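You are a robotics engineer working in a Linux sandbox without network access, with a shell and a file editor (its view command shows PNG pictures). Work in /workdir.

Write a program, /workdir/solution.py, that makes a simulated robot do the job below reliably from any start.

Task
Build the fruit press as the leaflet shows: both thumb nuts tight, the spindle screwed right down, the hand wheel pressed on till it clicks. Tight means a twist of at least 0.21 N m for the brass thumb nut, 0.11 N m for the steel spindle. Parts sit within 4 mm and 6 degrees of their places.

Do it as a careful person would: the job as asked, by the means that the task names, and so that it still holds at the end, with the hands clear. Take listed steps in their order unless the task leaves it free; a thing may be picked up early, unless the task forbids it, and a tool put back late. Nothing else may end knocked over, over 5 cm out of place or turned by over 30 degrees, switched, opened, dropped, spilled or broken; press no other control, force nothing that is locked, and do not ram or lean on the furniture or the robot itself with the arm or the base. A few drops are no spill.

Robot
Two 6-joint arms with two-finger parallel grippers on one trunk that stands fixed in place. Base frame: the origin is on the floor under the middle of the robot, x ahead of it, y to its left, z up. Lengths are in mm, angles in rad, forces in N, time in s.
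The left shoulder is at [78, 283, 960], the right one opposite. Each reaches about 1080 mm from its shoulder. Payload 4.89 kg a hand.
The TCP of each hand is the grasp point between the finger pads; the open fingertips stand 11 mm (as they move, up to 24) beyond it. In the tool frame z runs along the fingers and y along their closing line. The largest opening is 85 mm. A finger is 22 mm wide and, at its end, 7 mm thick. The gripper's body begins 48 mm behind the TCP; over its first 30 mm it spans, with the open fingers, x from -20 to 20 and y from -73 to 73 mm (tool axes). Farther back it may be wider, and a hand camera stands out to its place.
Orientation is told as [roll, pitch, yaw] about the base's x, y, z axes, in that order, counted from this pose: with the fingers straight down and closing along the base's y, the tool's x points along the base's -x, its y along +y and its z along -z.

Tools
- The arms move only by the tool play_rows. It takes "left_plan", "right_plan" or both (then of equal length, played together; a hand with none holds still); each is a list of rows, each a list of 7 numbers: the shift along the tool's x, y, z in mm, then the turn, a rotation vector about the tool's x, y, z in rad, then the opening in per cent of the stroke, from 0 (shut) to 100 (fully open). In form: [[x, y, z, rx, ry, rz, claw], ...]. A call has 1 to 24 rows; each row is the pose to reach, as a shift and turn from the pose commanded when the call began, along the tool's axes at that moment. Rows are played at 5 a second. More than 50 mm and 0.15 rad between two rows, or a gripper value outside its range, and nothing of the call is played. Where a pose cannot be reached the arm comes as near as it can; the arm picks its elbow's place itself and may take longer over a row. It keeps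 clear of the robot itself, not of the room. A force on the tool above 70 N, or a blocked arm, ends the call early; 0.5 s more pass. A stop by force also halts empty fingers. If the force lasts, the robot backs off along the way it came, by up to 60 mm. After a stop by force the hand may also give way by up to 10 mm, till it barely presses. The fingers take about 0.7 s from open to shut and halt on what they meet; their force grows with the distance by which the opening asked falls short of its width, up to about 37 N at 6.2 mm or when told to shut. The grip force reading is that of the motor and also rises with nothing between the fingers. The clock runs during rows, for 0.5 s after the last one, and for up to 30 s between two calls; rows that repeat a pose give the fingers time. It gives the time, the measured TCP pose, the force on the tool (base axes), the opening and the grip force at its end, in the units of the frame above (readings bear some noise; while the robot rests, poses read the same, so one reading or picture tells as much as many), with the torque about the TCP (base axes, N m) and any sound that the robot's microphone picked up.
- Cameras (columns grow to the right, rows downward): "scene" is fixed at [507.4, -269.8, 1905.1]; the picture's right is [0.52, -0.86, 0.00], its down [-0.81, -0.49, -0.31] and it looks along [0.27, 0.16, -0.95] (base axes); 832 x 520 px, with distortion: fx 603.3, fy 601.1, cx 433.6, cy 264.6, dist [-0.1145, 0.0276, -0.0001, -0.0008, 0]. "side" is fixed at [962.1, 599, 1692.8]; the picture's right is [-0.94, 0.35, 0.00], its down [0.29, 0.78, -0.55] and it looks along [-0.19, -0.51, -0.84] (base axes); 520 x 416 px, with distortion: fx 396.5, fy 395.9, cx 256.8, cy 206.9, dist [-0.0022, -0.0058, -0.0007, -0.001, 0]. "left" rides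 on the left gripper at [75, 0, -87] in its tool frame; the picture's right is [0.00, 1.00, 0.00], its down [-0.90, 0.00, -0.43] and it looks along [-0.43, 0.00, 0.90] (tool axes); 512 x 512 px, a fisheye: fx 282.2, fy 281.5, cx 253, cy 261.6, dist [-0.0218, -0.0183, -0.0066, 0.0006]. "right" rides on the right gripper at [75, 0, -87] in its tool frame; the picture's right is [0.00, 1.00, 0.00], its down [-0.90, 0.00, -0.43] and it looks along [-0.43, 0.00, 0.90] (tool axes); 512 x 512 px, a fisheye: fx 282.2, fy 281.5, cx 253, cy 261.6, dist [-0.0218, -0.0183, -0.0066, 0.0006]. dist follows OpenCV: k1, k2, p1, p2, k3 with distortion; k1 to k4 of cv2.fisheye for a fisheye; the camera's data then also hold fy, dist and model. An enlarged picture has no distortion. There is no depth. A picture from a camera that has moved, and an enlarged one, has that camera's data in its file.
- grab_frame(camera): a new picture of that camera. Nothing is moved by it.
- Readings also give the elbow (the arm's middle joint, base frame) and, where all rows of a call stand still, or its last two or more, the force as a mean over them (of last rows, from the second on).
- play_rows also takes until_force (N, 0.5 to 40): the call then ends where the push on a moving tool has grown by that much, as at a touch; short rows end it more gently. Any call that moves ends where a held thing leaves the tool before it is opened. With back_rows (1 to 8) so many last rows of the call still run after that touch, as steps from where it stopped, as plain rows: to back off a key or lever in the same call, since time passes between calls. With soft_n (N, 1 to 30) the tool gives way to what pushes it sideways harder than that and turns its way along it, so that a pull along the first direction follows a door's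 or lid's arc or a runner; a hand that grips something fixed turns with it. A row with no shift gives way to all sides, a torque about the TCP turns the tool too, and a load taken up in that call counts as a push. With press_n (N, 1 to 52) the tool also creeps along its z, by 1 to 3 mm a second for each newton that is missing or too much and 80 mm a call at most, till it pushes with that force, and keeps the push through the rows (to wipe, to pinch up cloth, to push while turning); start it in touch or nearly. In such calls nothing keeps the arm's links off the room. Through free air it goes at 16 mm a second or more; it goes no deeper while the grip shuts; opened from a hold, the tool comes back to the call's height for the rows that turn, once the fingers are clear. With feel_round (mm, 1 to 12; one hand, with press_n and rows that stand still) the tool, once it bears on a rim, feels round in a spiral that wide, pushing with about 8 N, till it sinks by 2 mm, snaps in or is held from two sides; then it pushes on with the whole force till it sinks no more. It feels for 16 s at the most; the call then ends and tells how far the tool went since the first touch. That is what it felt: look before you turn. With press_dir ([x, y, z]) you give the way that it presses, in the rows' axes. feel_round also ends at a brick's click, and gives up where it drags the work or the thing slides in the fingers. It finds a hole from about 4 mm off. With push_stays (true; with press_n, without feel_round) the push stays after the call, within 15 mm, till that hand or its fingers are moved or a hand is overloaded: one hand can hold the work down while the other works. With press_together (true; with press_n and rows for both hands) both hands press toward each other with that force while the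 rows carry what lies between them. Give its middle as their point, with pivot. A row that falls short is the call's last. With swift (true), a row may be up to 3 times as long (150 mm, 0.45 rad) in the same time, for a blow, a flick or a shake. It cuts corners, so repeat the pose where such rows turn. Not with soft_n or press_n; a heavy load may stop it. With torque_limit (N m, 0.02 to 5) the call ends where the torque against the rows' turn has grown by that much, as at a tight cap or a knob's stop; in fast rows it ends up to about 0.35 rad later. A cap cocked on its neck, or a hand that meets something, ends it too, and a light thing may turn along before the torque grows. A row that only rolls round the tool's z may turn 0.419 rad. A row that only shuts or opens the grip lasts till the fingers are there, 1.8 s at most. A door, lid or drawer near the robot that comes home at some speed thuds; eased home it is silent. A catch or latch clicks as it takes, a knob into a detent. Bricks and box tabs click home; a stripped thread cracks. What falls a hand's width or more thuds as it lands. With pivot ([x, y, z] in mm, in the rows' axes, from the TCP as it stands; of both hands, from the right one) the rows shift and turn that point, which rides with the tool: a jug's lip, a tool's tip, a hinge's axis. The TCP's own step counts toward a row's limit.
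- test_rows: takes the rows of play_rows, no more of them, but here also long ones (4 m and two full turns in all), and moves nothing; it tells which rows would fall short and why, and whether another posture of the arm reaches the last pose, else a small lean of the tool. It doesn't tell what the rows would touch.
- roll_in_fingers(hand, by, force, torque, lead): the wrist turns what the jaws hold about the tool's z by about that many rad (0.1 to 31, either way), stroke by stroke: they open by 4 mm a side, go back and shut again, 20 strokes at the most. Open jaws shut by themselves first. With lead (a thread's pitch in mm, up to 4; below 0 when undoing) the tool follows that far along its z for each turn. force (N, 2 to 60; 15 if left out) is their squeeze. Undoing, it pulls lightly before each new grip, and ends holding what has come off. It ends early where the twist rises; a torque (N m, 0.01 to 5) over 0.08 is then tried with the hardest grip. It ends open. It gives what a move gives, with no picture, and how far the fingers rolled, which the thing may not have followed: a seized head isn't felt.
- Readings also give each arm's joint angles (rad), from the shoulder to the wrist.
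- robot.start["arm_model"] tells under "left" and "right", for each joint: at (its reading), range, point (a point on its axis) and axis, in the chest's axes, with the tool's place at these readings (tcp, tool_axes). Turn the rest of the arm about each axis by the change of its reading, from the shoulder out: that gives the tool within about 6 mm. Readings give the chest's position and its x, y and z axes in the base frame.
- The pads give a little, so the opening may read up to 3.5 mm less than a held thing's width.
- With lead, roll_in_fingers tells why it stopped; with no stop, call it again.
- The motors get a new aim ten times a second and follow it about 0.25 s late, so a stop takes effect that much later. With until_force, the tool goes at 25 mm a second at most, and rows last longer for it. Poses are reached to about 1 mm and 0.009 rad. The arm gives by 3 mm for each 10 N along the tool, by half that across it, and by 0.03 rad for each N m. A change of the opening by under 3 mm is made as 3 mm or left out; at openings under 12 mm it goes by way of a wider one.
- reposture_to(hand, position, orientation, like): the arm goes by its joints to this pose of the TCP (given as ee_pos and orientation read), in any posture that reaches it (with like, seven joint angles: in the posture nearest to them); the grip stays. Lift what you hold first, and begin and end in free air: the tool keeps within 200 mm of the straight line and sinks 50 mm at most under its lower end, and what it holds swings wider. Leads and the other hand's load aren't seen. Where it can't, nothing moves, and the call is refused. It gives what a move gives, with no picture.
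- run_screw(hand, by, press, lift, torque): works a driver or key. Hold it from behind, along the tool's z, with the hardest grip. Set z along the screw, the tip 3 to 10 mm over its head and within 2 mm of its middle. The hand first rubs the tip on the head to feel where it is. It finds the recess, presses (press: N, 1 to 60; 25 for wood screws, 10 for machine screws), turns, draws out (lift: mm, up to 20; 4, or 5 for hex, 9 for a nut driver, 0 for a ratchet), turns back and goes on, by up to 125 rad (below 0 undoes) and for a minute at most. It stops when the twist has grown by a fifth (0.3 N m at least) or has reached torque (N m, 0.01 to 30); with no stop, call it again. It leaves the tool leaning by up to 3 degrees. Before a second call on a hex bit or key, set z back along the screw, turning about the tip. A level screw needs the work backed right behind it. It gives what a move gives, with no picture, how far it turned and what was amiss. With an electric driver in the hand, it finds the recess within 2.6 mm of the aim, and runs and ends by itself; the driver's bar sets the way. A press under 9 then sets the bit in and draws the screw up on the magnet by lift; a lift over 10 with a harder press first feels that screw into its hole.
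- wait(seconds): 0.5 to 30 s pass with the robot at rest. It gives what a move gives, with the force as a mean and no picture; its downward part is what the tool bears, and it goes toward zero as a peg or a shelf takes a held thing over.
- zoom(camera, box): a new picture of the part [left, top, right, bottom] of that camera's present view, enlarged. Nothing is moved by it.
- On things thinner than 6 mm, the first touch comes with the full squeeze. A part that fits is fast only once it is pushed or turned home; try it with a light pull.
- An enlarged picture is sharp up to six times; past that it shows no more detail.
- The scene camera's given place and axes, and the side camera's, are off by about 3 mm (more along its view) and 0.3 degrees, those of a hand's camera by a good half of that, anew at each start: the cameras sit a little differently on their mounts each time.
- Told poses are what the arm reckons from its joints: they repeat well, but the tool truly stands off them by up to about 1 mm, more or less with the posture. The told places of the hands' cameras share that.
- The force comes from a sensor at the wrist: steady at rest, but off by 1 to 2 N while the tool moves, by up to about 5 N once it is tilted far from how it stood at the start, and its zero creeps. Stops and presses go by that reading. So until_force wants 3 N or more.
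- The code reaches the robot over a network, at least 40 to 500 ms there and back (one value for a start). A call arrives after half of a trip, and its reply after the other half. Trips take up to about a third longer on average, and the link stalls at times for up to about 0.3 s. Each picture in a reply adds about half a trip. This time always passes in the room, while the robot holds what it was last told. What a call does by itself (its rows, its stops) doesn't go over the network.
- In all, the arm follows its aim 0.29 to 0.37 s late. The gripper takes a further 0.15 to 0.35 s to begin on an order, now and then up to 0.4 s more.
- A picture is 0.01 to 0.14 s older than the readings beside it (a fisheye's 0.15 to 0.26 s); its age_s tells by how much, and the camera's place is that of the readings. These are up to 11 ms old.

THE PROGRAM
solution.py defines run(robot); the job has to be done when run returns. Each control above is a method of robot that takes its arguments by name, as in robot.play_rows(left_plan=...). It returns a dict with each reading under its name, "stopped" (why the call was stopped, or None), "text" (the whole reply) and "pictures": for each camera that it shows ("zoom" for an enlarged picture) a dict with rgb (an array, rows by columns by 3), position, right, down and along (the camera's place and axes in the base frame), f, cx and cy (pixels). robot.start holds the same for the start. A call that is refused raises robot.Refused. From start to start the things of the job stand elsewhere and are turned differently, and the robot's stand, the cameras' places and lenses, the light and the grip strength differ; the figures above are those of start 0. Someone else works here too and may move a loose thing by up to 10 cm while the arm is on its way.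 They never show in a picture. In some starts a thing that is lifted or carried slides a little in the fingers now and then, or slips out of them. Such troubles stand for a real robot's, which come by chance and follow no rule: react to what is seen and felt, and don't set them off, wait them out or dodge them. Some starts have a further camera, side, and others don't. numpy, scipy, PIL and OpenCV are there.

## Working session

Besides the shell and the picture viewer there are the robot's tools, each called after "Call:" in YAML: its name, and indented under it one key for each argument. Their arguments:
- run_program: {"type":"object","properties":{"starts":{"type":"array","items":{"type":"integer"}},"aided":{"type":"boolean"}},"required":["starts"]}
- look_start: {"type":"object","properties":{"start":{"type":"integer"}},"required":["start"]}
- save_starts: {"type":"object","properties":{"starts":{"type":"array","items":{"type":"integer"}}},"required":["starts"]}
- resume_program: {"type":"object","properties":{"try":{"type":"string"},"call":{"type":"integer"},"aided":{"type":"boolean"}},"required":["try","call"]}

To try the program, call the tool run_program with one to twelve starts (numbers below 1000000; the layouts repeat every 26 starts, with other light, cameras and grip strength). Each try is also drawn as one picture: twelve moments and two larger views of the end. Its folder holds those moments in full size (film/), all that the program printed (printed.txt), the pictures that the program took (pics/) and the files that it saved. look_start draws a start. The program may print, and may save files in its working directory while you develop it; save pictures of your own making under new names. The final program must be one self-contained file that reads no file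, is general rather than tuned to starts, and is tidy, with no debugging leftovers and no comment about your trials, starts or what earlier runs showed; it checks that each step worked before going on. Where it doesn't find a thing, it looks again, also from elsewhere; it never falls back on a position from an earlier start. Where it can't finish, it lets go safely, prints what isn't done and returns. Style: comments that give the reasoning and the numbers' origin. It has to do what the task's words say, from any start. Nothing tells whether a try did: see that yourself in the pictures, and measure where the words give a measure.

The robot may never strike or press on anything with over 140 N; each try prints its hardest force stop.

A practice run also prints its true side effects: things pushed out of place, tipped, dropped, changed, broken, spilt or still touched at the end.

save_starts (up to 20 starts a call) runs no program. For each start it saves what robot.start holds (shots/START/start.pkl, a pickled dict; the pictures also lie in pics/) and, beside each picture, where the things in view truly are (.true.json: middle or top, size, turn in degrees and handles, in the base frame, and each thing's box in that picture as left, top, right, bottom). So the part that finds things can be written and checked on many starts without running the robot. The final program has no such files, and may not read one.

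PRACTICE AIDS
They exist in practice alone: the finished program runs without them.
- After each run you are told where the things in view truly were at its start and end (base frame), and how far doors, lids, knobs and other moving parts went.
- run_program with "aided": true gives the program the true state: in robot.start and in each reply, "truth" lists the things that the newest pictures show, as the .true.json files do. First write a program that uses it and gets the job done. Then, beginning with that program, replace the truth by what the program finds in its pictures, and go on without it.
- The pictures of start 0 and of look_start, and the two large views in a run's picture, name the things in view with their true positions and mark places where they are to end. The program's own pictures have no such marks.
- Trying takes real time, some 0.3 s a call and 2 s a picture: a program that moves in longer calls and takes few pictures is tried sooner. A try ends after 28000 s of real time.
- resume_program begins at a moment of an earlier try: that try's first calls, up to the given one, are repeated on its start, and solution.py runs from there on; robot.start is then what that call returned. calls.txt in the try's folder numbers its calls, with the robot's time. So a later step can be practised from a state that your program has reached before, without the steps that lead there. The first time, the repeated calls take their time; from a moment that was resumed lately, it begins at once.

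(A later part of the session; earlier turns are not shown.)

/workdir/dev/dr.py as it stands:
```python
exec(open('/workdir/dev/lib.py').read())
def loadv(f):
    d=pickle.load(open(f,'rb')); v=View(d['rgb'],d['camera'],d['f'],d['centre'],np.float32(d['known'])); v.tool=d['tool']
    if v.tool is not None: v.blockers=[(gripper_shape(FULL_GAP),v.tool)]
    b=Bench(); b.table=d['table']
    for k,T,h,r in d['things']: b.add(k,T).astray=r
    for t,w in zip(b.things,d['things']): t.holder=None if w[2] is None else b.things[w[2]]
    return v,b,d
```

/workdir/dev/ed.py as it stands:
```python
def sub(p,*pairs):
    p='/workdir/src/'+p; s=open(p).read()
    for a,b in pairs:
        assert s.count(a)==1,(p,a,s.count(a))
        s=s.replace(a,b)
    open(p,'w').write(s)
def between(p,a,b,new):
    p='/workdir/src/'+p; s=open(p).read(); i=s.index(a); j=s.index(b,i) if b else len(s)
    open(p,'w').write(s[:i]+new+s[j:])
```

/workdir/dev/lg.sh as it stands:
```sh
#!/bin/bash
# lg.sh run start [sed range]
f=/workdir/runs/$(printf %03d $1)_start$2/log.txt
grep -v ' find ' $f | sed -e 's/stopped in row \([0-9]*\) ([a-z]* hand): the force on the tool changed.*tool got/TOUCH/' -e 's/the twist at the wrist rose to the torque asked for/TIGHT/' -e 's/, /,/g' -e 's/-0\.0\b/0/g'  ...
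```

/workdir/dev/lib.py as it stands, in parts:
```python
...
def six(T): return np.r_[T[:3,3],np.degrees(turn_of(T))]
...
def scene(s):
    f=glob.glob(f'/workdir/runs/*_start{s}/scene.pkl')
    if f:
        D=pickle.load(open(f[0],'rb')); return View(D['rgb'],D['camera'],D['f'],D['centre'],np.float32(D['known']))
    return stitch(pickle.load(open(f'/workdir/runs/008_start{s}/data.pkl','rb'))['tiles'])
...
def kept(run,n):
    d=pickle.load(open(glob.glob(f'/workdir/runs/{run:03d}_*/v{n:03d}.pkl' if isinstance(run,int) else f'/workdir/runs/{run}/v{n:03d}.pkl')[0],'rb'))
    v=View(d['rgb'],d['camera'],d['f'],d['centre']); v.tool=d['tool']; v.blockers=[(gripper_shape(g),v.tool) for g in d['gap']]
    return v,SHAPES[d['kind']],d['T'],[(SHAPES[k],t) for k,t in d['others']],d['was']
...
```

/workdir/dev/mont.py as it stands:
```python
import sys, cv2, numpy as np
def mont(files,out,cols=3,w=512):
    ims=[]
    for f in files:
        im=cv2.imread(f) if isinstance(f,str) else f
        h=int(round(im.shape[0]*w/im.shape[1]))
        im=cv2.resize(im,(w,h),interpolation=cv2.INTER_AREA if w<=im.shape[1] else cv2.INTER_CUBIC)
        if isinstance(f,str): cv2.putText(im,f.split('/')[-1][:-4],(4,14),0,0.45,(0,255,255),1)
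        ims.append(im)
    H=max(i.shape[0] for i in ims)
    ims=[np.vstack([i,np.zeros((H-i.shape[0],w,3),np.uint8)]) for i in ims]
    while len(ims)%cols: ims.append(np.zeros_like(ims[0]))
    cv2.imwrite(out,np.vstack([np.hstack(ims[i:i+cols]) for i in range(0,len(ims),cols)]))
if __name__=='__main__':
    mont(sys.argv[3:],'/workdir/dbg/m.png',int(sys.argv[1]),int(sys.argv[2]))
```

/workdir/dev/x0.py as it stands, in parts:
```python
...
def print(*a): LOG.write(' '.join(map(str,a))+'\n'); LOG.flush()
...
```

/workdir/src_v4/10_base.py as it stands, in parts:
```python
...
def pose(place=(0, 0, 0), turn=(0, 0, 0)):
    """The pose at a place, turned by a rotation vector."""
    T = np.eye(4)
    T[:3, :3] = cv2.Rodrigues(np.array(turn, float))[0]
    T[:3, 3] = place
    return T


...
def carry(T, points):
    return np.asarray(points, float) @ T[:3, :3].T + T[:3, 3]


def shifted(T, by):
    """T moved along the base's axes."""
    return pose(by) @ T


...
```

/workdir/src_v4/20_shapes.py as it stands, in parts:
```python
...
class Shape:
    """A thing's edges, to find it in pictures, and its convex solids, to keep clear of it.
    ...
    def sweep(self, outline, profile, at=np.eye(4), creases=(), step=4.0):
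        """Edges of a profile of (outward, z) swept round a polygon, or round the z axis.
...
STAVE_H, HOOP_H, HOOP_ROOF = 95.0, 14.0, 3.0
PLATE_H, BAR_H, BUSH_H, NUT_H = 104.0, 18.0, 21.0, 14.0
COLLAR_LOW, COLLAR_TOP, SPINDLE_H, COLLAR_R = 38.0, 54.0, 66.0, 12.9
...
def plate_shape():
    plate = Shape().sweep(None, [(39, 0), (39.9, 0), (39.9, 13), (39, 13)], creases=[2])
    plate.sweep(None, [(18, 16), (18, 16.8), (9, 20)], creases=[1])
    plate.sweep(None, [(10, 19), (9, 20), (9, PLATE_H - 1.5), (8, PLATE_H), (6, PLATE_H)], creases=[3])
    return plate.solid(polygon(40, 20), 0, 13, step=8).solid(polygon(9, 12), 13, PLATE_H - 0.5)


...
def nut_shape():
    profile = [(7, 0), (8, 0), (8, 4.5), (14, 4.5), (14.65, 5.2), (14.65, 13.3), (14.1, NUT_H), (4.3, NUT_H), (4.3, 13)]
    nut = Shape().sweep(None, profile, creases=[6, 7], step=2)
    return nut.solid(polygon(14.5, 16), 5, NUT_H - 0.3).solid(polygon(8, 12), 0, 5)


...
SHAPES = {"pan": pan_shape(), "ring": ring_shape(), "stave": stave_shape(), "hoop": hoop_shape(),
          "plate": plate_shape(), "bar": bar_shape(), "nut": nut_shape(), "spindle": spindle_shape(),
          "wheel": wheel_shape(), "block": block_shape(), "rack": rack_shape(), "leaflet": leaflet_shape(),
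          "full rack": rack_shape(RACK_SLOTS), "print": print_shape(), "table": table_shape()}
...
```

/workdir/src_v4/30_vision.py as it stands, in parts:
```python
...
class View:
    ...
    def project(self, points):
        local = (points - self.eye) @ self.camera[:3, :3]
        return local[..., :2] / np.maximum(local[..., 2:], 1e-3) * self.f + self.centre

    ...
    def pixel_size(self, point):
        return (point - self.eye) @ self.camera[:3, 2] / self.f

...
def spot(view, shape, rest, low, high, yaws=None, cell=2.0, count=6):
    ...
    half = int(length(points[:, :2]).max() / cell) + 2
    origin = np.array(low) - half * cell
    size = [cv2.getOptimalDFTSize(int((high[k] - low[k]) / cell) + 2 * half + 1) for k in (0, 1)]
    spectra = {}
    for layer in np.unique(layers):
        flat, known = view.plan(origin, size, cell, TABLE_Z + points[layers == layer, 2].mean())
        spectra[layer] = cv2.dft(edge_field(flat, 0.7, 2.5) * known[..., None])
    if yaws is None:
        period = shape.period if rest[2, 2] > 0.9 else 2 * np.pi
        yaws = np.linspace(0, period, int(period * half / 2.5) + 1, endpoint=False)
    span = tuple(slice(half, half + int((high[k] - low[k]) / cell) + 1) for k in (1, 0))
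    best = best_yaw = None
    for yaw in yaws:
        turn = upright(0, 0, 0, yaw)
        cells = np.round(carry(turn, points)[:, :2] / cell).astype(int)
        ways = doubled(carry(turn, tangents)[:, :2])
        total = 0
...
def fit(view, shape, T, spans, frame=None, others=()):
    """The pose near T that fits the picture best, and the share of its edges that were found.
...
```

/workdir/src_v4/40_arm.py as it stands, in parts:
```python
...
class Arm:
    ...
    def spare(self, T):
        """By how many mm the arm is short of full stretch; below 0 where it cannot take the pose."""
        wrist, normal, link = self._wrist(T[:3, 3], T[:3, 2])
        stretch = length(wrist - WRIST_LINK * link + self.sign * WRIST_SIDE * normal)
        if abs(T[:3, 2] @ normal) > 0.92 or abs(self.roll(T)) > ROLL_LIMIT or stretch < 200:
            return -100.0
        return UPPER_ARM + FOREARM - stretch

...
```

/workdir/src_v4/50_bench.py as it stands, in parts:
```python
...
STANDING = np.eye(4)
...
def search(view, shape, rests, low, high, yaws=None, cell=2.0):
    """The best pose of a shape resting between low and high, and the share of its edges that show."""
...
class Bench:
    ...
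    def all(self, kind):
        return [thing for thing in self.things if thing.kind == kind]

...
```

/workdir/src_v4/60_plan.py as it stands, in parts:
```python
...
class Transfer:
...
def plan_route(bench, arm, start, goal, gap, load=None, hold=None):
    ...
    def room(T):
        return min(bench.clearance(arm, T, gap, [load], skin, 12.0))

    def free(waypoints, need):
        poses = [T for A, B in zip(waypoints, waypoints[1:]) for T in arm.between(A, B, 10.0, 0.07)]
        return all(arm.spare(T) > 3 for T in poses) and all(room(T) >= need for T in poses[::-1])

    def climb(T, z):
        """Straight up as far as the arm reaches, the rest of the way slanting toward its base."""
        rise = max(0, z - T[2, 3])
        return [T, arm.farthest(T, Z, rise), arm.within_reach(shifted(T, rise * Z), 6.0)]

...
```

```bash
cd /workdir && dev/lg.sh 25 58 | tail -32; cat runs/025_start58/printed.txt | tail -20; ls runs/025_start58 | grep -v '^v' | head -50; cat dev/lib.py
```

```text
#199 TROUBLE the left arm has no clear way
#199 TROUBLE the left arm has no clear way
#199 TROUBLE the left arm has no clear way
#199 TROUBLE the left arm has no clear way
#199 TROUBLE the left arm has no clear way
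#199 Traceback (most recent call last):
  File "solution.py",line 2056,in run
    job.build()
    ~~~~~~~~~^^
  File "solution.py",line 1749,in build
    self.work()
    ~~~~~~~~~^^
  File "solution.py",line 1757,in work
    self.stand_clear()
    ~~~~~~~~~~~~~~~~^^
  File "solution.py",line 1792,in stand_clear
    self.put_aside(arm)
    ~~~~~~~~~~~~~~^^^^^
  File "solution.py",line 1982,in put_aside
    self.set_down(arm,start,holder)
    ~~~~~~~~~~~~~^^^^^^^^^^^^^^^^^^^^
  File "solution.py",line 1952,in set_down
    goal = self.insert(arm,goal,Joint(thing.kind,goal,depth_in(holder) + 16,holder))
  File "solution.py",line 1593,in insert
    goal = self.bring(arm,goal,joint)
  File "solution.py",line 1564,in bring
    self.travel(arm,shifted(goal,joint.rise * Z) @ inverse(arm.hold) @ pose(joint.aside * Y))
    ~~~~~~~~~~~^^^^^^^^^^^^^^^^^^^^^^^^^^^^^^^^^^^^^^^^^^^^^^^^^^^^^^^^^^^^^^^^^^^^^^^^^^^^^^^^
  File "solution.py",line 1422,in travel
    raise Trouble(f"the {arm.side} arm has no clear way")
<run_path>.Trouble: the left arm has no clear way

Taking stock: the right arm was stopped on its way: stopped in row 10 (right hand): the held thing left the tool; the commanded pose is now the measured one.
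Taking stock: the left arm has no clear way.
Taking stock: the left arm has no clear way.
Taking stock: the left arm has no clear way.
Taking stock: the left arm has no clear way.
Taking stock: the left arm has no clear way.
Taking stock: the left arm has no clear way.
Not finished: the left arm has no clear way. Still to fit: stave, hoop, plate, bar, nut, nut, spindle, wheel.
The hands are not yet clear: the left arm has no clear way.
The hands are not yet clear: the left arm has no clear way.
The hands are not yet clear: the left arm has no clear way.
The hands are not yet clear: the left arm has no clear way.
bench110.pkl
bench127.pkl
bench143.pkl
bench163.pkl
bench32.pkl
bench58.pkl
bench75.pkl
bench92.pkl
calls.txt
film
film.png
log.txt
pics
printed.txt
solution.py
texts.txt
import glob, sys, pickle, time, json
import numpy as np, cv2
np.set_printoptions(suppress=True,precision=2,linewidth=200)
for f in sorted(glob.glob('/workdir/src/*.py')): exec(compile(open(f).read(),f,'exec'))
sys.path.insert(0,'/workdir/dev')
from mont import mont
def vz(z,mount=None):
    v=View(z['rgb'],camera_pose(z),z['f'],(z['cx'],z['cy'])); v.tool=v.camera@inverse(CAMERA)
    if mount is not None: v.camera=v.tool@mount
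    return v
def overlay(v,items,k=1.0,txt=None):
    im=cv2.resize(np.uint8(np.clip(v.rgb[:,:,::-1],0,255)),None,fx=k,fy=k,interpolation=cv2.INTER_CUBIC)
    for j,it in enumerate(items):
        P=it if isinstance(it,np.ndarray) else v.visible(*it)[0]
        for u in v.project(P):
            if np.abs(u).max()<9000: cv2.circle(im,tuple(np.int32(((u+.5)*k-.5)*16)),13,[(0,255,255),(255,0,255),(255,255,0),(0,0,255)][j%4],-1,cv2.LINE_AA,4)
    if txt: cv2.putText(im,txt,(4,18),0,0.6,(0,0,0),3); cv2.putText(im,txt,(4,18),0,0.6,(255,255,255),1)
    return im
def six(T): return np.r_[T[:3,3],np.degrees(turn_of(T))]
def hv(d):
    v=View(d['rgb'],d['camera'],d['f'],d['centre']); v.tool=d['tool']; v.blockers=[(gripper_shape(d['gap']),v.tool)]; return v
def scene(s):
    f=glob.glob(f'/workdir/runs/*_start{s}/scene.pkl')
    if f:
        D=pickle.load(open(f[0],'rb')); return View(D['rgb'],D['camera'],D['f'],D['centre'],np.float32(D['known']))
    return stitch(pickle.load(open(f'/workdir/runs/008_start{s}/data.pkl','rb'))['tiles'])
def note(*a): pass
def keep(*a,**k): pass
def world(s):
    b=Bench(); b.table,W=pickle.load(open(f'/workdir/dbg/world{s}.pkl','rb'))
    for k,T,h in W: b.add(k,T,None if h is None else b.things[h])
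    return b
class FakeRobot:
    def __init__(self,s): self.start=pickle.load(open(f'/workdir/shots/{s}/start.pkl','rb'))
def kept(run,n):
    d=pickle.load(open(glob.glob(f'/workdir/runs/{run:03d}_*/v{n:03d}.pkl' if isinstance(run,int) else f'/workdir/runs/{run}/v{n:03d}.pkl')[0],'rb'))
    v=View(d['rgb'],d['camera'],d['f'],d['centre']); v.tool=d['tool']; v.blockers=[(gripper_shape(g),v.tool) for g in d['gap']]
    return v,SHAPES[d['kind']],d['T'],[(SHAPES[k],t) for k,t in d['others']],d['was']
def loadjob(run,s,call):
    ns=dict(globals()); exec(open('/workdir/dev/dbg.py').read(),ns)
    d=pickle.load(open(f'/workdir/runs/{run:03d}_start{s}/bench{call}.pkl','rb'))
    job=Job(FakeRobot(s)); ns['load_bench'](job,d)
    for a,T in zip(job.arms,d['aims']): a.aim=T
    return job
def runscene(run,after=0,camera_z=1800):
    """stitched scene (or side, camera_z=0) view of a run: first group of fixed-camera zooms after that call"""
    P=[]
    for f in sorted(glob.glob(f'/workdir/runs/{run}/pics/*_zoom.json')):
        if int(f.split('/')[-1].split('_')[0])<=after: continue
        d=json.load(open(f))
        if d['position'][2]>1500 and (not P or d['position']==P[0]['position']):
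            d['rgb']=cv2.imread(f[:-4]+'png')[:,:,::-1].copy(); P.append(d)
        elif P: break
    return stitch(P)
```

```bash
cd /workdir && for d in runs/026_start*; do echo "$d: $(grep TRUE $d/log.txt | awk '$NF>3' | sed -e 's/#[0-9]* TRUE //' | tr '\n' ';')"; done; for d in runs/026_start*; do grep -c 'dropped stave' $d/log.txt; done | tr '\n' ' '; grep -h 'TRUE oak' runs/026*/log.txt | awk -F'[][,]' '{z=$4+0; if (z<792||z>798) print}'; grep -h 'left the tool\|slipped' runs/0{19,20,24,25}*/printed.txt | wc -l
```

```text
runs/026_start104: brass thumb nut [647.0, -357.0, 747.0] 180;
runs/026_start105: oak stave [886.0, 11.0, 755.0] 90;oak stave [920.0, 36.0, 795.0] 8;green cross bar [851.0, 318.0, 750.0] 180;steel spindle [763.0, -263.0, 752.0] 78;
runs/026_start106: 
runs/026_start107: oak stave [928.0, 186.0, 807.0] 23;oak stave [947.0, 174.0, 795.0] 8;brass thumb nut [659.0, -391.0, 747.0] 180;brass thumb nut [672.0, -166.0, 747.0] 180;steel spindle [725.0, -178.0, 753.0] 90;
runs/026_start108: oak stave [797.0, 33.0, 783.0] 70;oak stave [908.0, 189.0, 809.0] 13;oak stave [932.0, 178.0, 795.0] 8;
runs/026_start109: brass thumb nut [810.0, -276.0, 747.0] 180;brass thumb nut [47.0, -639.0, 7.0] 180;
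runs/026_start110: oak stave [686.0, 5.0, 744.0] 90;oak stave [762.0, 69.0, 795.0] 8;oak stave [881.0, 44.0, 795.0] 8;brass thumb nut [654.0, -318.0, 747.0] 180;brass thumb nut [643.0, -216.0, 747.0] 180;steel spindle [779.0, -471.0, 753.0] 90;
runs/026_start111: oak stave [652.0, 68.0, 795.0] 8;brass thumb nut [668.0, -253.0, 747.0] 180;steel spindle [833.0, -448.0, 753.0] 90;
runs/026_start114: steel spindle [866.0, -181.0, 753.0] 90;
runs/026_start115: oak stave [734.0, 57.0, 744.0] 90;oak stave [751.0, 102.0, 795.0] 8;steel spindle [692.0, -290.0, 753.0] 90;
runs/026_start116: oak stave [760.0, 168.0, 795.0] 8;oak stave [854.0, 154.0, 755.0] 90;brass thumb nut [658.0, -202.0, 747.0] 180;brass thumb nut [696.0, -293.0, 747.0] 180;steel spindle [820.0, -128.0, 752.0] 78;
runs/026_start117: press plate [759.0, -186.0, 765.0] 109;
4 4 4 4 4 4 4 4 4 4 4 4 #138 TRUE oak stave [886.0, 11.0, 755.0] 90
#127 TRUE oak stave [928.0, 186.0, 807.0] 23
#131 TRUE oak stave [797.0, 33.0, 783.0] 70
#133 TRUE oak stave [908.0, 189.0, 809.0] 13
#119 TRUE oak stave [686.0, 5.0, 744.0] 90
#130 TRUE oak stave [835.0, 135.0, 809.0] 0
#128 TRUE oak stave [754.0, 184.0, 809.0] 0
#128 TRUE oak stave [734.0, 57.0, 744.0] 90
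#138 TRUE oak stave [854.0, 154.0, 755.0] 90
15
```

```bash
cd /workdir && for f in runs/0{16,18,19,20,24,25}*/log.txt; do awk -v f=$f '/PLAN/{p=$0} /TROUBLE/{ if ($0 ~ /left the tool|slipped/) print f, p}' $f; done | sed -e 's/runs.//' -e 's/.log.txt//' | cut -c1-80
```

```text
016_start4 #407 PLAN spindle right 0.00 26 0.93
019_start32 #326 PLAN spindle right 0.00 26
019_start40 #256 PLAN bar left 0.00 28
020_start26 #301 PLAN spindle right 0.00 26
020_start27 #142 PLAN stave right 0.79 8
020_start27 #487 PLAN wheel right 0.00 25
020_start27 #508 PLAN wheel right 0.00 25
020_start36 #34 PLAN ring right 0.00 18
020_start44 #197 PLAN hoop right 0.00 19
020_start44 #384 PLAN wheel right 0.00 25
020_start61 #269 PLAN hoop right 0.00 19
024_start58 #295 PLAN aside spindle right 0.52 26 [723.7, -436.6, 746.0, 0.0, 0.
024_start59 #88 PLAN stave right -0.26 8
024_start59 #295 PLAN nut right 0.00 29
025_start58 #163 PLAN stave right -0.26 8
025_start87 #393 PLAN wheel right 0.00 25
```

```bash
cd /workdir
cat > dev/t42.py <<'E'
exec(open('/workdir/dev/dr.py').read())
ims=[]
for f in sorted(glob.glob('/workdir/runs/026*/close*.pkl')):
    v,b,d=loadv(f); t=d['target']
    if t['name'].split()[-1] in ('nut','plate','bar'):
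        print(f,t['name'],t['centre'],t['tilt'],v.rgb.shape)
        c=v.project(np.array(t['centre'],float)).astype(int); h=int((30 if 'nut' in t['name'] else 80)/v.pixel_size(np.array(t['centre'],float)))
        im=v.rgb[max(0,c[1]-h):c[1]+h,max(0,c[0]-h):c[0]+h,::-1]
        if im.size: ims.append(cv2.resize(np.uint8(im),(300,300),interpolation=cv2.INTER_CUBIC))
while len(ims)%4: ims.append(ims[0]*0)
cv2.imwrite('/workdir/dbg/flip.png',np.vstack([np.hstack(ims[k:k+4]) for k in range(0,len(ims),4)]))
E
python3 dev/t42.py
```

```text
/workdir/runs/026_start104/close13.pkl brass thumb nut [647.0, -357.0, 747.0] 180 (512, 512, 3)
/workdir/runs/026_start105/close12.pkl green cross bar [851.0, 318.0, 750.0] 180 (512, 512, 3)
/workdir/runs/026_start107/close13.pkl brass thumb nut [659.0, -391.0, 747.0] 180 (512, 512, 3)
/workdir/runs/026_start107/close14.pkl brass thumb nut [672.0, -166.0, 747.0] 180 (512, 512, 3)
/workdir/runs/026_start109/close13.pkl brass thumb nut [810.0, -276.0, 747.0] 180 (512, 512, 3)
/workdir/runs/026_start110/close13.pkl brass thumb nut [654.0, -318.0, 747.0] 180 (512, 512, 3)
/workdir/runs/026_start110/close14.pkl brass thumb nut [643.0, -216.0, 747.0] 180 (512, 512, 3)
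/workdir/runs/026_start111/close13.pkl brass thumb nut [668.0, -253.0, 747.0] 180 (512, 512, 3)
/workdir/runs/026_start116/close13.pkl brass thumb nut [658.0, -202.0, 747.0] 180 (512, 512, 3)
/workdir/runs/026_start116/close14.pkl brass thumb nut [696.0, -293.0, 747.0] 180 (512, 512, 3)
/workdir/runs/026_start117/close11.pkl press plate [759.0, -186.0, 765.0] 109 (512, 512, 3)
```

View /workdir/dbg/flip.png

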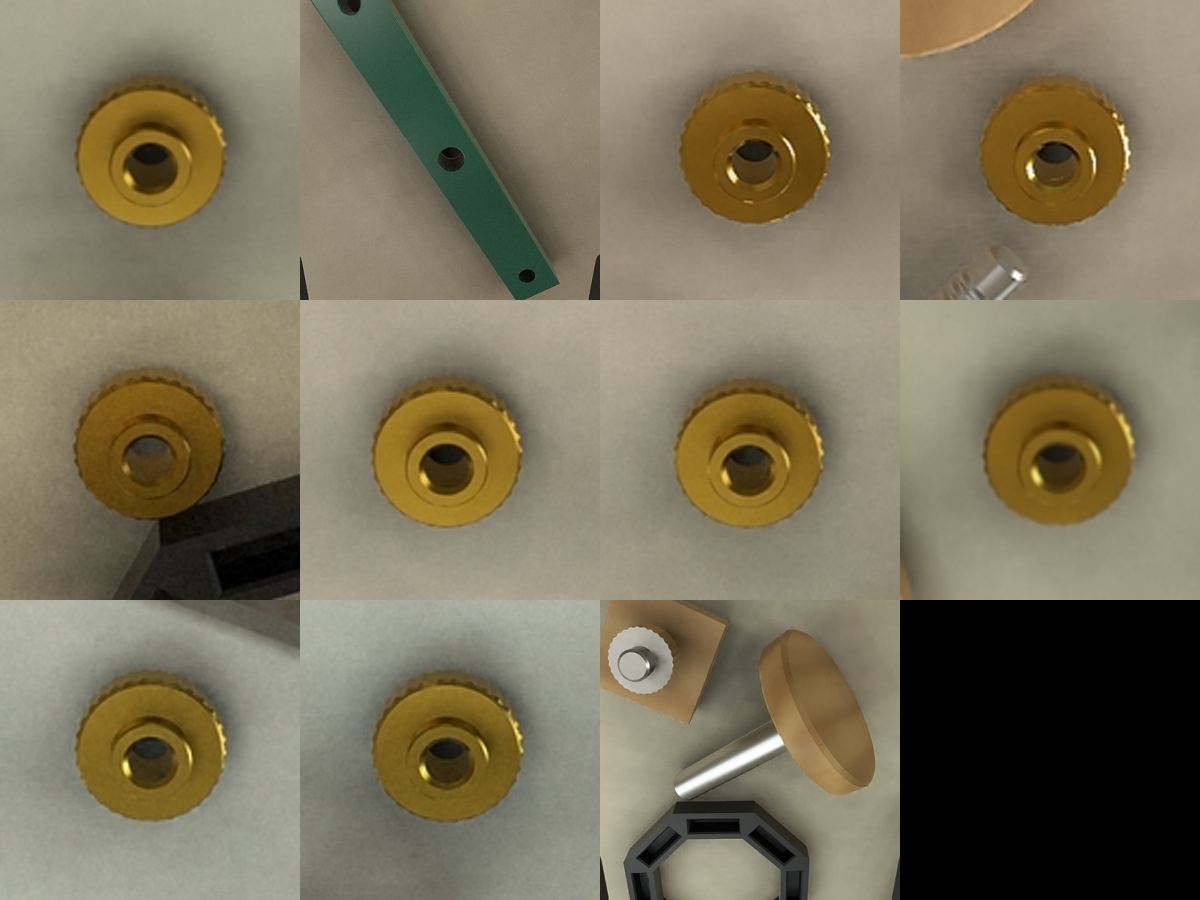

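```bash
cd /workdir && python3 - <<'E'
exec(open('dev/ed.py').read())
sub('20_shapes.py',
('''    profile = [(7, 0), (8, 0), (8, 4.5), (14, 4.5), (14.65, 5.2), (14.65, 13.3), (14.1, NUT_H), (4.3, NUT_H), (4.3, 13)]
    nut = Shape().sweep(None, profile, creases=[6, 7], step=2)
''','''    """A hub under a knurled disc."""
    profile = [(4.3, 1), (4.3, 0), (8, 0), (8, 4.5), (14, 4.5), (NUT_R, 5.2), (NUT_R, 13.3), (14.1, NUT_H),
               (4.3, NUT_H), (4.3, 13)]
    nut = Shape().sweep(None, profile, creases=[1, 2, 4, 7, 8], step=2)
'''),
('PLATE_H, BAR_H, BUSH_H, NUT_H = 104.0, 18.0, 21.0, 14.0','PLATE_H, BAR_H, BUSH_H, NUT_H, NUT_R = 104.0, 18.0, 21.0, 14.0, 14.65'),
('''plate = Shape().sweep(None, [(39, 0), (39.9, 0), (39.9, 13), (39, 13)], creases=[2])''',
 '''plate = Shape().sweep(None, [(39, 0), (39.9, 0), (39.9, 13), (39, 13)], creases=[1, 2])'''),
)
sub('30_vision.py',('period = shape.period if rest[2, 2] > 0.9 else 2 * np.pi','period = shape.period if abs(rest[2, 2]) > 0.9 else 2 * np.pi'))
sub('60_plan.py',
('''    def free(waypoints, need):
        poses = [T for A, B in zip(waypoints, waypoints[1:]) for T in arm.between(A, B, 10.0, 0.07)]
        return all(arm.spare(T) > 3 for T in poses) and all(room(T) >= need for T in poses[::-1])
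''','''    def free(waypoints, need):
        """A correction may have led the arm past its margins; on its way out of there they are waived."""
        poses = [T for A, B in zip(waypoints, waypoints[1:]) for T in arm.between(A, B, 10.0, 0.07)]
        reached = (arm.spare(T) > 3 for T in poses)
        if arm.spare(start) <= 3 < arm.spare(goal):
            reached = itertools.dropwhile(lambda fine: not fine, reached)
        return all(reached) and all(room(T) >= need for T in poses[::-1])
'''))
E
cat > dev/t42.py <<'E'
exec(open('/workdir/dev/dr.py').read())
ON_EDGE=pose((-NUT_H/2,0,NUT_R),Y*np.pi/2); FLIP=pose(NUT_H*Z,Y*np.pi)
def rested(kind,tilt,axis=Y):
    T=pose(turn=np.radians(tilt)*axis); P=carry(T,np.vstack(SHAPES[kind].corners))
    return shifted(T,-np.r_[(P.min(0)+P.max(0))[:2]/2,P[:,2].min()])
print(six(rested('plate',109)),six(rested('spindle',77)),six(rested('spindle',90)),six(rested('nut',90)),six(rested('nut',180)))
R={'nut':[STANDING,ON_EDGE,FLIP],'plate':[STANDING,rested('plate',109)]}
ims=[]
for f in sorted(glob.glob('/workdir/runs/026*/close*.pkl')):
    v,b,d=loadv(f); t=d['target']; kind=t['name'].split()[-1]
    if kind in R:
        c=np.array(t['centre'])[:2]+[4,-3]
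        out=[search(v,SHAPES[kind],[r],c-40,c+40,cell=1.0) for r in R[kind]]
        print(f[-25:],t['centre'],[(round(q,2),None if T is None else carry(T,np.mean(SHAPES[kind].bounds,0)).round(1)) for T,q in out])
for f in sorted(glob.glob('/workdir/runs/026*/scene.pkl')):
    v,b,d=loadv(f)
    for l in open(f.rsplit('/',1)[0]+'/log.txt'):
        if 'TRUE' in l and ('nut' in l or 'plate' in l):
            kind='nut' if 'nut' in l else 'plate'; u=np.array(eval(l[l.index('['):l.index(']')+1])); c=u[:2]+[4,-3]
            if u[2]<700: continue
            out=[search(v,SHAPES[kind],[r],c-40,c+40) for r in R[kind]]
            print(f[-18:-10],kind,l.split()[-1],[(round(q,2),None if T is None else (carry(T,np.mean(SHAPES[kind].bounds,0))-u).round(0)) for T,q in out])
E
python3 dev/t42.py
```

```text
[-43.91   0.    41.92   0.   109.     0.  ] [-32.32   0.     4.01   0.    77.     0.  ] [-33.     0.    12.65   0.    90.     0.  ] [-6.85  0.   14.22  0.   90.    0.  ] [ -0.    0.   13.7   0.  180.    0. ]
/026_start104/close13.pkl [647.0, -357.0, 747.0] [(0.61, array([ 646.3, -357.1,  746.8])), (0.11, array([ 634.5, -360.1,  754.6])), (0.63, array([ 647.8, -357. ,  747.2]))]
/026_start107/close13.pkl [659.0, -391.0, 747.0] [(0.53, array([ 656.9, -390.7,  746.8])), (0.15, array([ 694.5, -418.9,  754.6])), (0.65, array([ 658.8, -390.4,  747.2]))]
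/026_start107/close14.pkl [672.0, -166.0, 747.0] [(0.57, array([ 670.5, -166.5,  746.8])), (0.35, array([ 711.2, -169. ,  754.6])), (0.62, array([ 672.2, -165.6,  747.2]))]
/026_start109/close13.pkl [810.0, -276.0, 747.0] [(0.62, array([ 807.4, -276.9,  746.8])), (0.34, array([ 850.1, -270.8,  754.6])), (0.58, array([ 809.4, -276.7,  747.2]))]
/026_start110/close13.pkl [654.0, -318.0, 747.0] [(0.69, array([ 653.7, -319.1,  746.8])), (0.12, array([ 633.8, -321. ,  754.6])), (0.66, array([ 655.3, -318.9,  747.2]))]
/026_start110/close14.pkl [643.0, -216.0, 747.0] [(0.61, array([ 643.2, -216.7,  746.8])), (0.16, array([ 632.6, -221.4,  754.6])), (0.63, array([ 644.7, -216.2,  747.2]))]
/026_start111/close13.pkl [668.0, -253.0, 747.0] [(0.57, array([ 666.5, -252.2,  746.8])), (0.15, array([ 708.7, -274.7,  754.6])), (0.64, array([ 668.2, -251.6,  747.2]))]
/026_start116/close13.pkl [658.0, -202.0, 747.0] [(0.64, array([ 656.5, -202.9,  746.8])), (0.24, array([ 631.2, -204. ,  754.6])), (0.6, array([ 658. , -202.3,  747.2]))]
/026_start116/close14.pkl [696.0, -293.0, 747.0] [(0.62, array([ 694.4, -294.2,  746.8])), (0.31, array([ 739.4, -269. ,  754.6])), (0.61, array([ 695.9, -293.9,  747.2]))]
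/026_start117/close11.pkl [759.0, -186.0, 765.0] [(0.2, array([ 740. , -227.2,  791.8])), (0.66, array([ 759.8, -186.3,  765.1]))]
start104 plate 0 [(0.67, array([ 1.,  0., -0.])), (0.23, array([-25., -23., -27.]))]
start104 nut 180 [(0.75, array([-0.,  1., -0.])), (0.33, array([45., 10.,  8.])), (0.6, array([0., 0., 0.]))]
start104 nut 0 [(0.84, array([ 0.,  1., -0.])), (0.34, array([44., 31.,  8.])), (0.63, array([0., 0., 0.]))]
start105 plate 0 [(0.65, array([-1., -1., -0.])), (0.26, array([-14., -34., -27.]))]
start105 nut 0 [(0.76, array([-2., -0., -0.])), (0.4, array([ 45., -19.,   8.])), (0.59, array([-2., -1.,  0.]))]
start105 nut 0 [(0.8, array([-1., -0., -0.])), (0.36, array([-20.,   8.,   8.])), (0.61, array([-1., -1.,  0.]))]
start106 plate 0 [(0.67, array([-0.,  0., -0.])), (0.23, array([-24.,  24., -27.]))]
start106 nut 0 [(0.75, array([-0.,  1., -0.])), (0.26, array([-9., 12.,  8.])), (0.58, array([-0.,  1.,  0.]))]
start106 nut 0 [(0.86, array([-1.,  2., -0.])), (0.28, array([ 24., -31.,   8.])), (0.64, array([-1.,  1.,  0.]))]
start107 plate 0 [(0.7, array([ 3., -1., -0.])), (0.21, array([ -5., -36., -27.]))]
start107 nut 180 [(0.72, array([ 4.,  1., -0.])), (0.24, array([-14.,  -7.,   8.])), (0.58, array([4., 1., 0.]))]
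start107 nut 180 [(0.9, array([ 2., -0., -0.])), (0.47, array([48., -5.,  8.])), (0.67, array([ 2., -0.,  0.]))]
start108 plate 0 [(0.75, array([-1.,  0., -0.])), (0.34, array([ 30.,  20., -27.]))]
start108 nut 0 [(0.76, array([-2.,  1., -0.])), (0.27, array([  9., -17.,   8.])), (0.59, array([-1.,  1.,  0.]))]
start108 nut 0 [(0.82, array([-1.,  1., -0.])), (0.4, array([51., 34.,  8.])), (0.62, array([-0.,  3.,  0.]))]
start109 plate 0 [(0.74, array([-0., -1., -0.])), (0.3, array([ 22., -13., -27.]))]
start109 nut 180 [(0.74, array([-2., -1., -0.])), (0.75, array([41.,  3.,  8.])), (0.67, array([-1., -2.,  0.]))]
start110 plate 0 [(0.62, array([ 2., -2., -0.])), (0.31, array([ 35.,   9., -27.]))]
start110 nut 180 [(0.73, array([ 4., -2., -0.])), (0.31, array([-14.,   7.,   8.])), (0.6, array([ 3., -3.,  0.]))]
start110 nut 180 [(0.76, array([ 3., -2., -0.])), (0.38, array([ 3., 10.,  8.])), (0.62, array([ 3., -2.,  0.]))]
start111 plate 0 [(0.65, array([ 0.,  1., -0.])), (0.23, array([-25.,  20., -27.]))]
start111 nut 180 [(0.82, array([ 1.,  2., -0.])), (0.35, array([ 15., -36.,   8.])), (0.63, array([0., 1., 0.]))]
start111 nut 0 [(0.81, array([ 1.,  1., -0.])), (0.21, array([-12.,  17.,   8.])), (0.62, array([-0.,  1.,  0.]))]
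start114 plate 0 [(0.7, array([ 0.,  0., -0.])), (0.3, array([ 18., -20., -27.]))]
start114 nut 0 [(0.72, array([-0.,  0., -0.])), (0.37, array([8., 8., 8.])), (0.55, array([ 0., -1.,  0.]))]
start114 nut 0 [(0.74, array([-0.,  1., -0.])), (0.19, array([-18.,   1.,   8.])), (0.58, array([ 0., -0.,  0.]))]
start115 plate 0 [(0.75, array([-1., -0., -0.])), (0.31, array([ 18.,  35., -27.]))]
start115 nut 0 [(0.8, array([-2., -1., -0.])), (0.42, array([39., -3.,  8.])), (0.61, array([-2., -0.,  0.]))]
start115 nut 0 [(0.76, array([-0.,  1., -0.])), (0.35, array([-30.,  -7.,   8.])), (0.57, array([-0.,  2.,  0.]))]
start116 plate 0 [(0.64, array([ 1., -0., -0.])), (0.29, array([ 20., -17., -27.]))]
start116 nut 180 [(0.71, array([-1.,  2., -0.])), (0.41, array([-22.,   7.,   8.])), (0.6, array([-0.,  0.,  0.]))]
start116 nut 180 [(0.7, array([-1.,  2., -0.])), (0.24, array([46., -7.,  8.])), (0.62, array([-0.,  0.,  0.]))]
start117 plate 109 [(0.31, array([-25.,  17.,  27.])), (0.55, array([1., 4., 0.]))]
start117 nut 0 [(0.66, array([-1.,  1., -0.])), (0.47, array([ 6., 14.,  8.])), (0.51, array([ 0., -0.,  0.]))]
start117 nut 0 [(0.71, array([ 0.,  1., -0.])), (0.28, array([-13.,   8.,   8.])), (0.55, array([1., 0., 0.]))]
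```

```bash
cd /workdir && cat > dev/t43.py <<'E'
exec(open('/workdir/dev/dr.py').read())
FLIP=pose(NUT_H*Z,Y*np.pi)
def test(v,T):
    o=[]
    for r in (7.4,7.7,8.0):
        hub=Shape().sweep(None,[(r-1,0),(r,0),(r,1)],creases=[1],step=1.5)
        F=fit(v,SHAPES['nut'],T@FLIP,[3,3,0,0,0,0])[0]
        o.append(round(fit(v,hub,F,[.5,.5,0,0,0,0])[1],2))
    return o
for f in sorted(glob.glob('/workdir/runs/026*/close*.pkl')):
    v,b,d=loadv(f); t=d['target']; kind=t['name'].split()[-1]
    if kind=='nut':
        c=np.array(t['centre'])[:2]+[4,-3]
        T,q=search(v,SHAPES[kind],[STANDING],c-40,c+40,cell=1.0)
        print('flip',test(v,T),round(v.pixel_size(T[:3,3]),2))
n=0
for f in sorted(glob.glob('/workdir/runs/025*/log.txt')):
    for l in open(f):
        w=l.split()
        if len(w)>4 and w[1]=='see' and w[3]=='nut' and ' 740.0,' in l:
            v,sh,T,others,was=kept(f.split('/')[-2],int(w[2]))
            print('up',test(v,T),round(v.pixel_size(T[:3,3]),2),end='; ')
E
python3 dev/t43.py
```

```text
flip [0.49, 0.67, 0.74] 0.4
flip [0.52, 0.62, 0.64] 0.4
flip [0.4, 0.6, 0.68] 0.45
flip [0.64, 0.71, 0.48] 0.41
flip [0.52, 0.75, 0.72] 0.41
flip [0.39, 0.54, 0.63] 0.44
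flip [0.42, 0.54, 0.61] 0.42
flip [0.35, 0.54, 0.52] 0.44
flip [0.38, 0.54, 0.52] 0.41
up [0.14, 0.03, 0.02] 0.14; up [0.15, 0.05, 0.03] 0.14; up [0.09, 0.01, 0.01] 0.14; up [0.11, 0.14, 0.16] 0.14; up [0.04, 0.01, 0.01] 0.14; up [0.13, 0.07, 0.01] 0.14; up [0.19, 0.17, 0.1] 0.14; up [0.13, 0.03, 0.04] 0.14; up [0.13, 0.03, 0.03] 0.14; up [0.12, 0.03, 0.03] 0.14; up [0.16, 0.12, 0.05] 0.14; up [0.17, 0.11, 0.06] 0.14; up [0.24, 0.15, 0.15] 0.14; up [0.21, 0.2, 0.12] 0.14; up [0.2, 0.11, 0.11] 0.14; up [0.23, 0.19, 0.14] 0.13; up [0.14, 0.1, 0.02] 0.14; up [0.13, 0.03, 0.04] 0.14; up [0.04, 0.03, 0.03] 0.14; up [0.21, 0.16, 0.09] 0.14; up [0.13, 0.02, 0.02] 0.13; up [0.11, 0.03, 0.03] 0.14; up [0.13, 0.02, 0.02] 0.14; 
```

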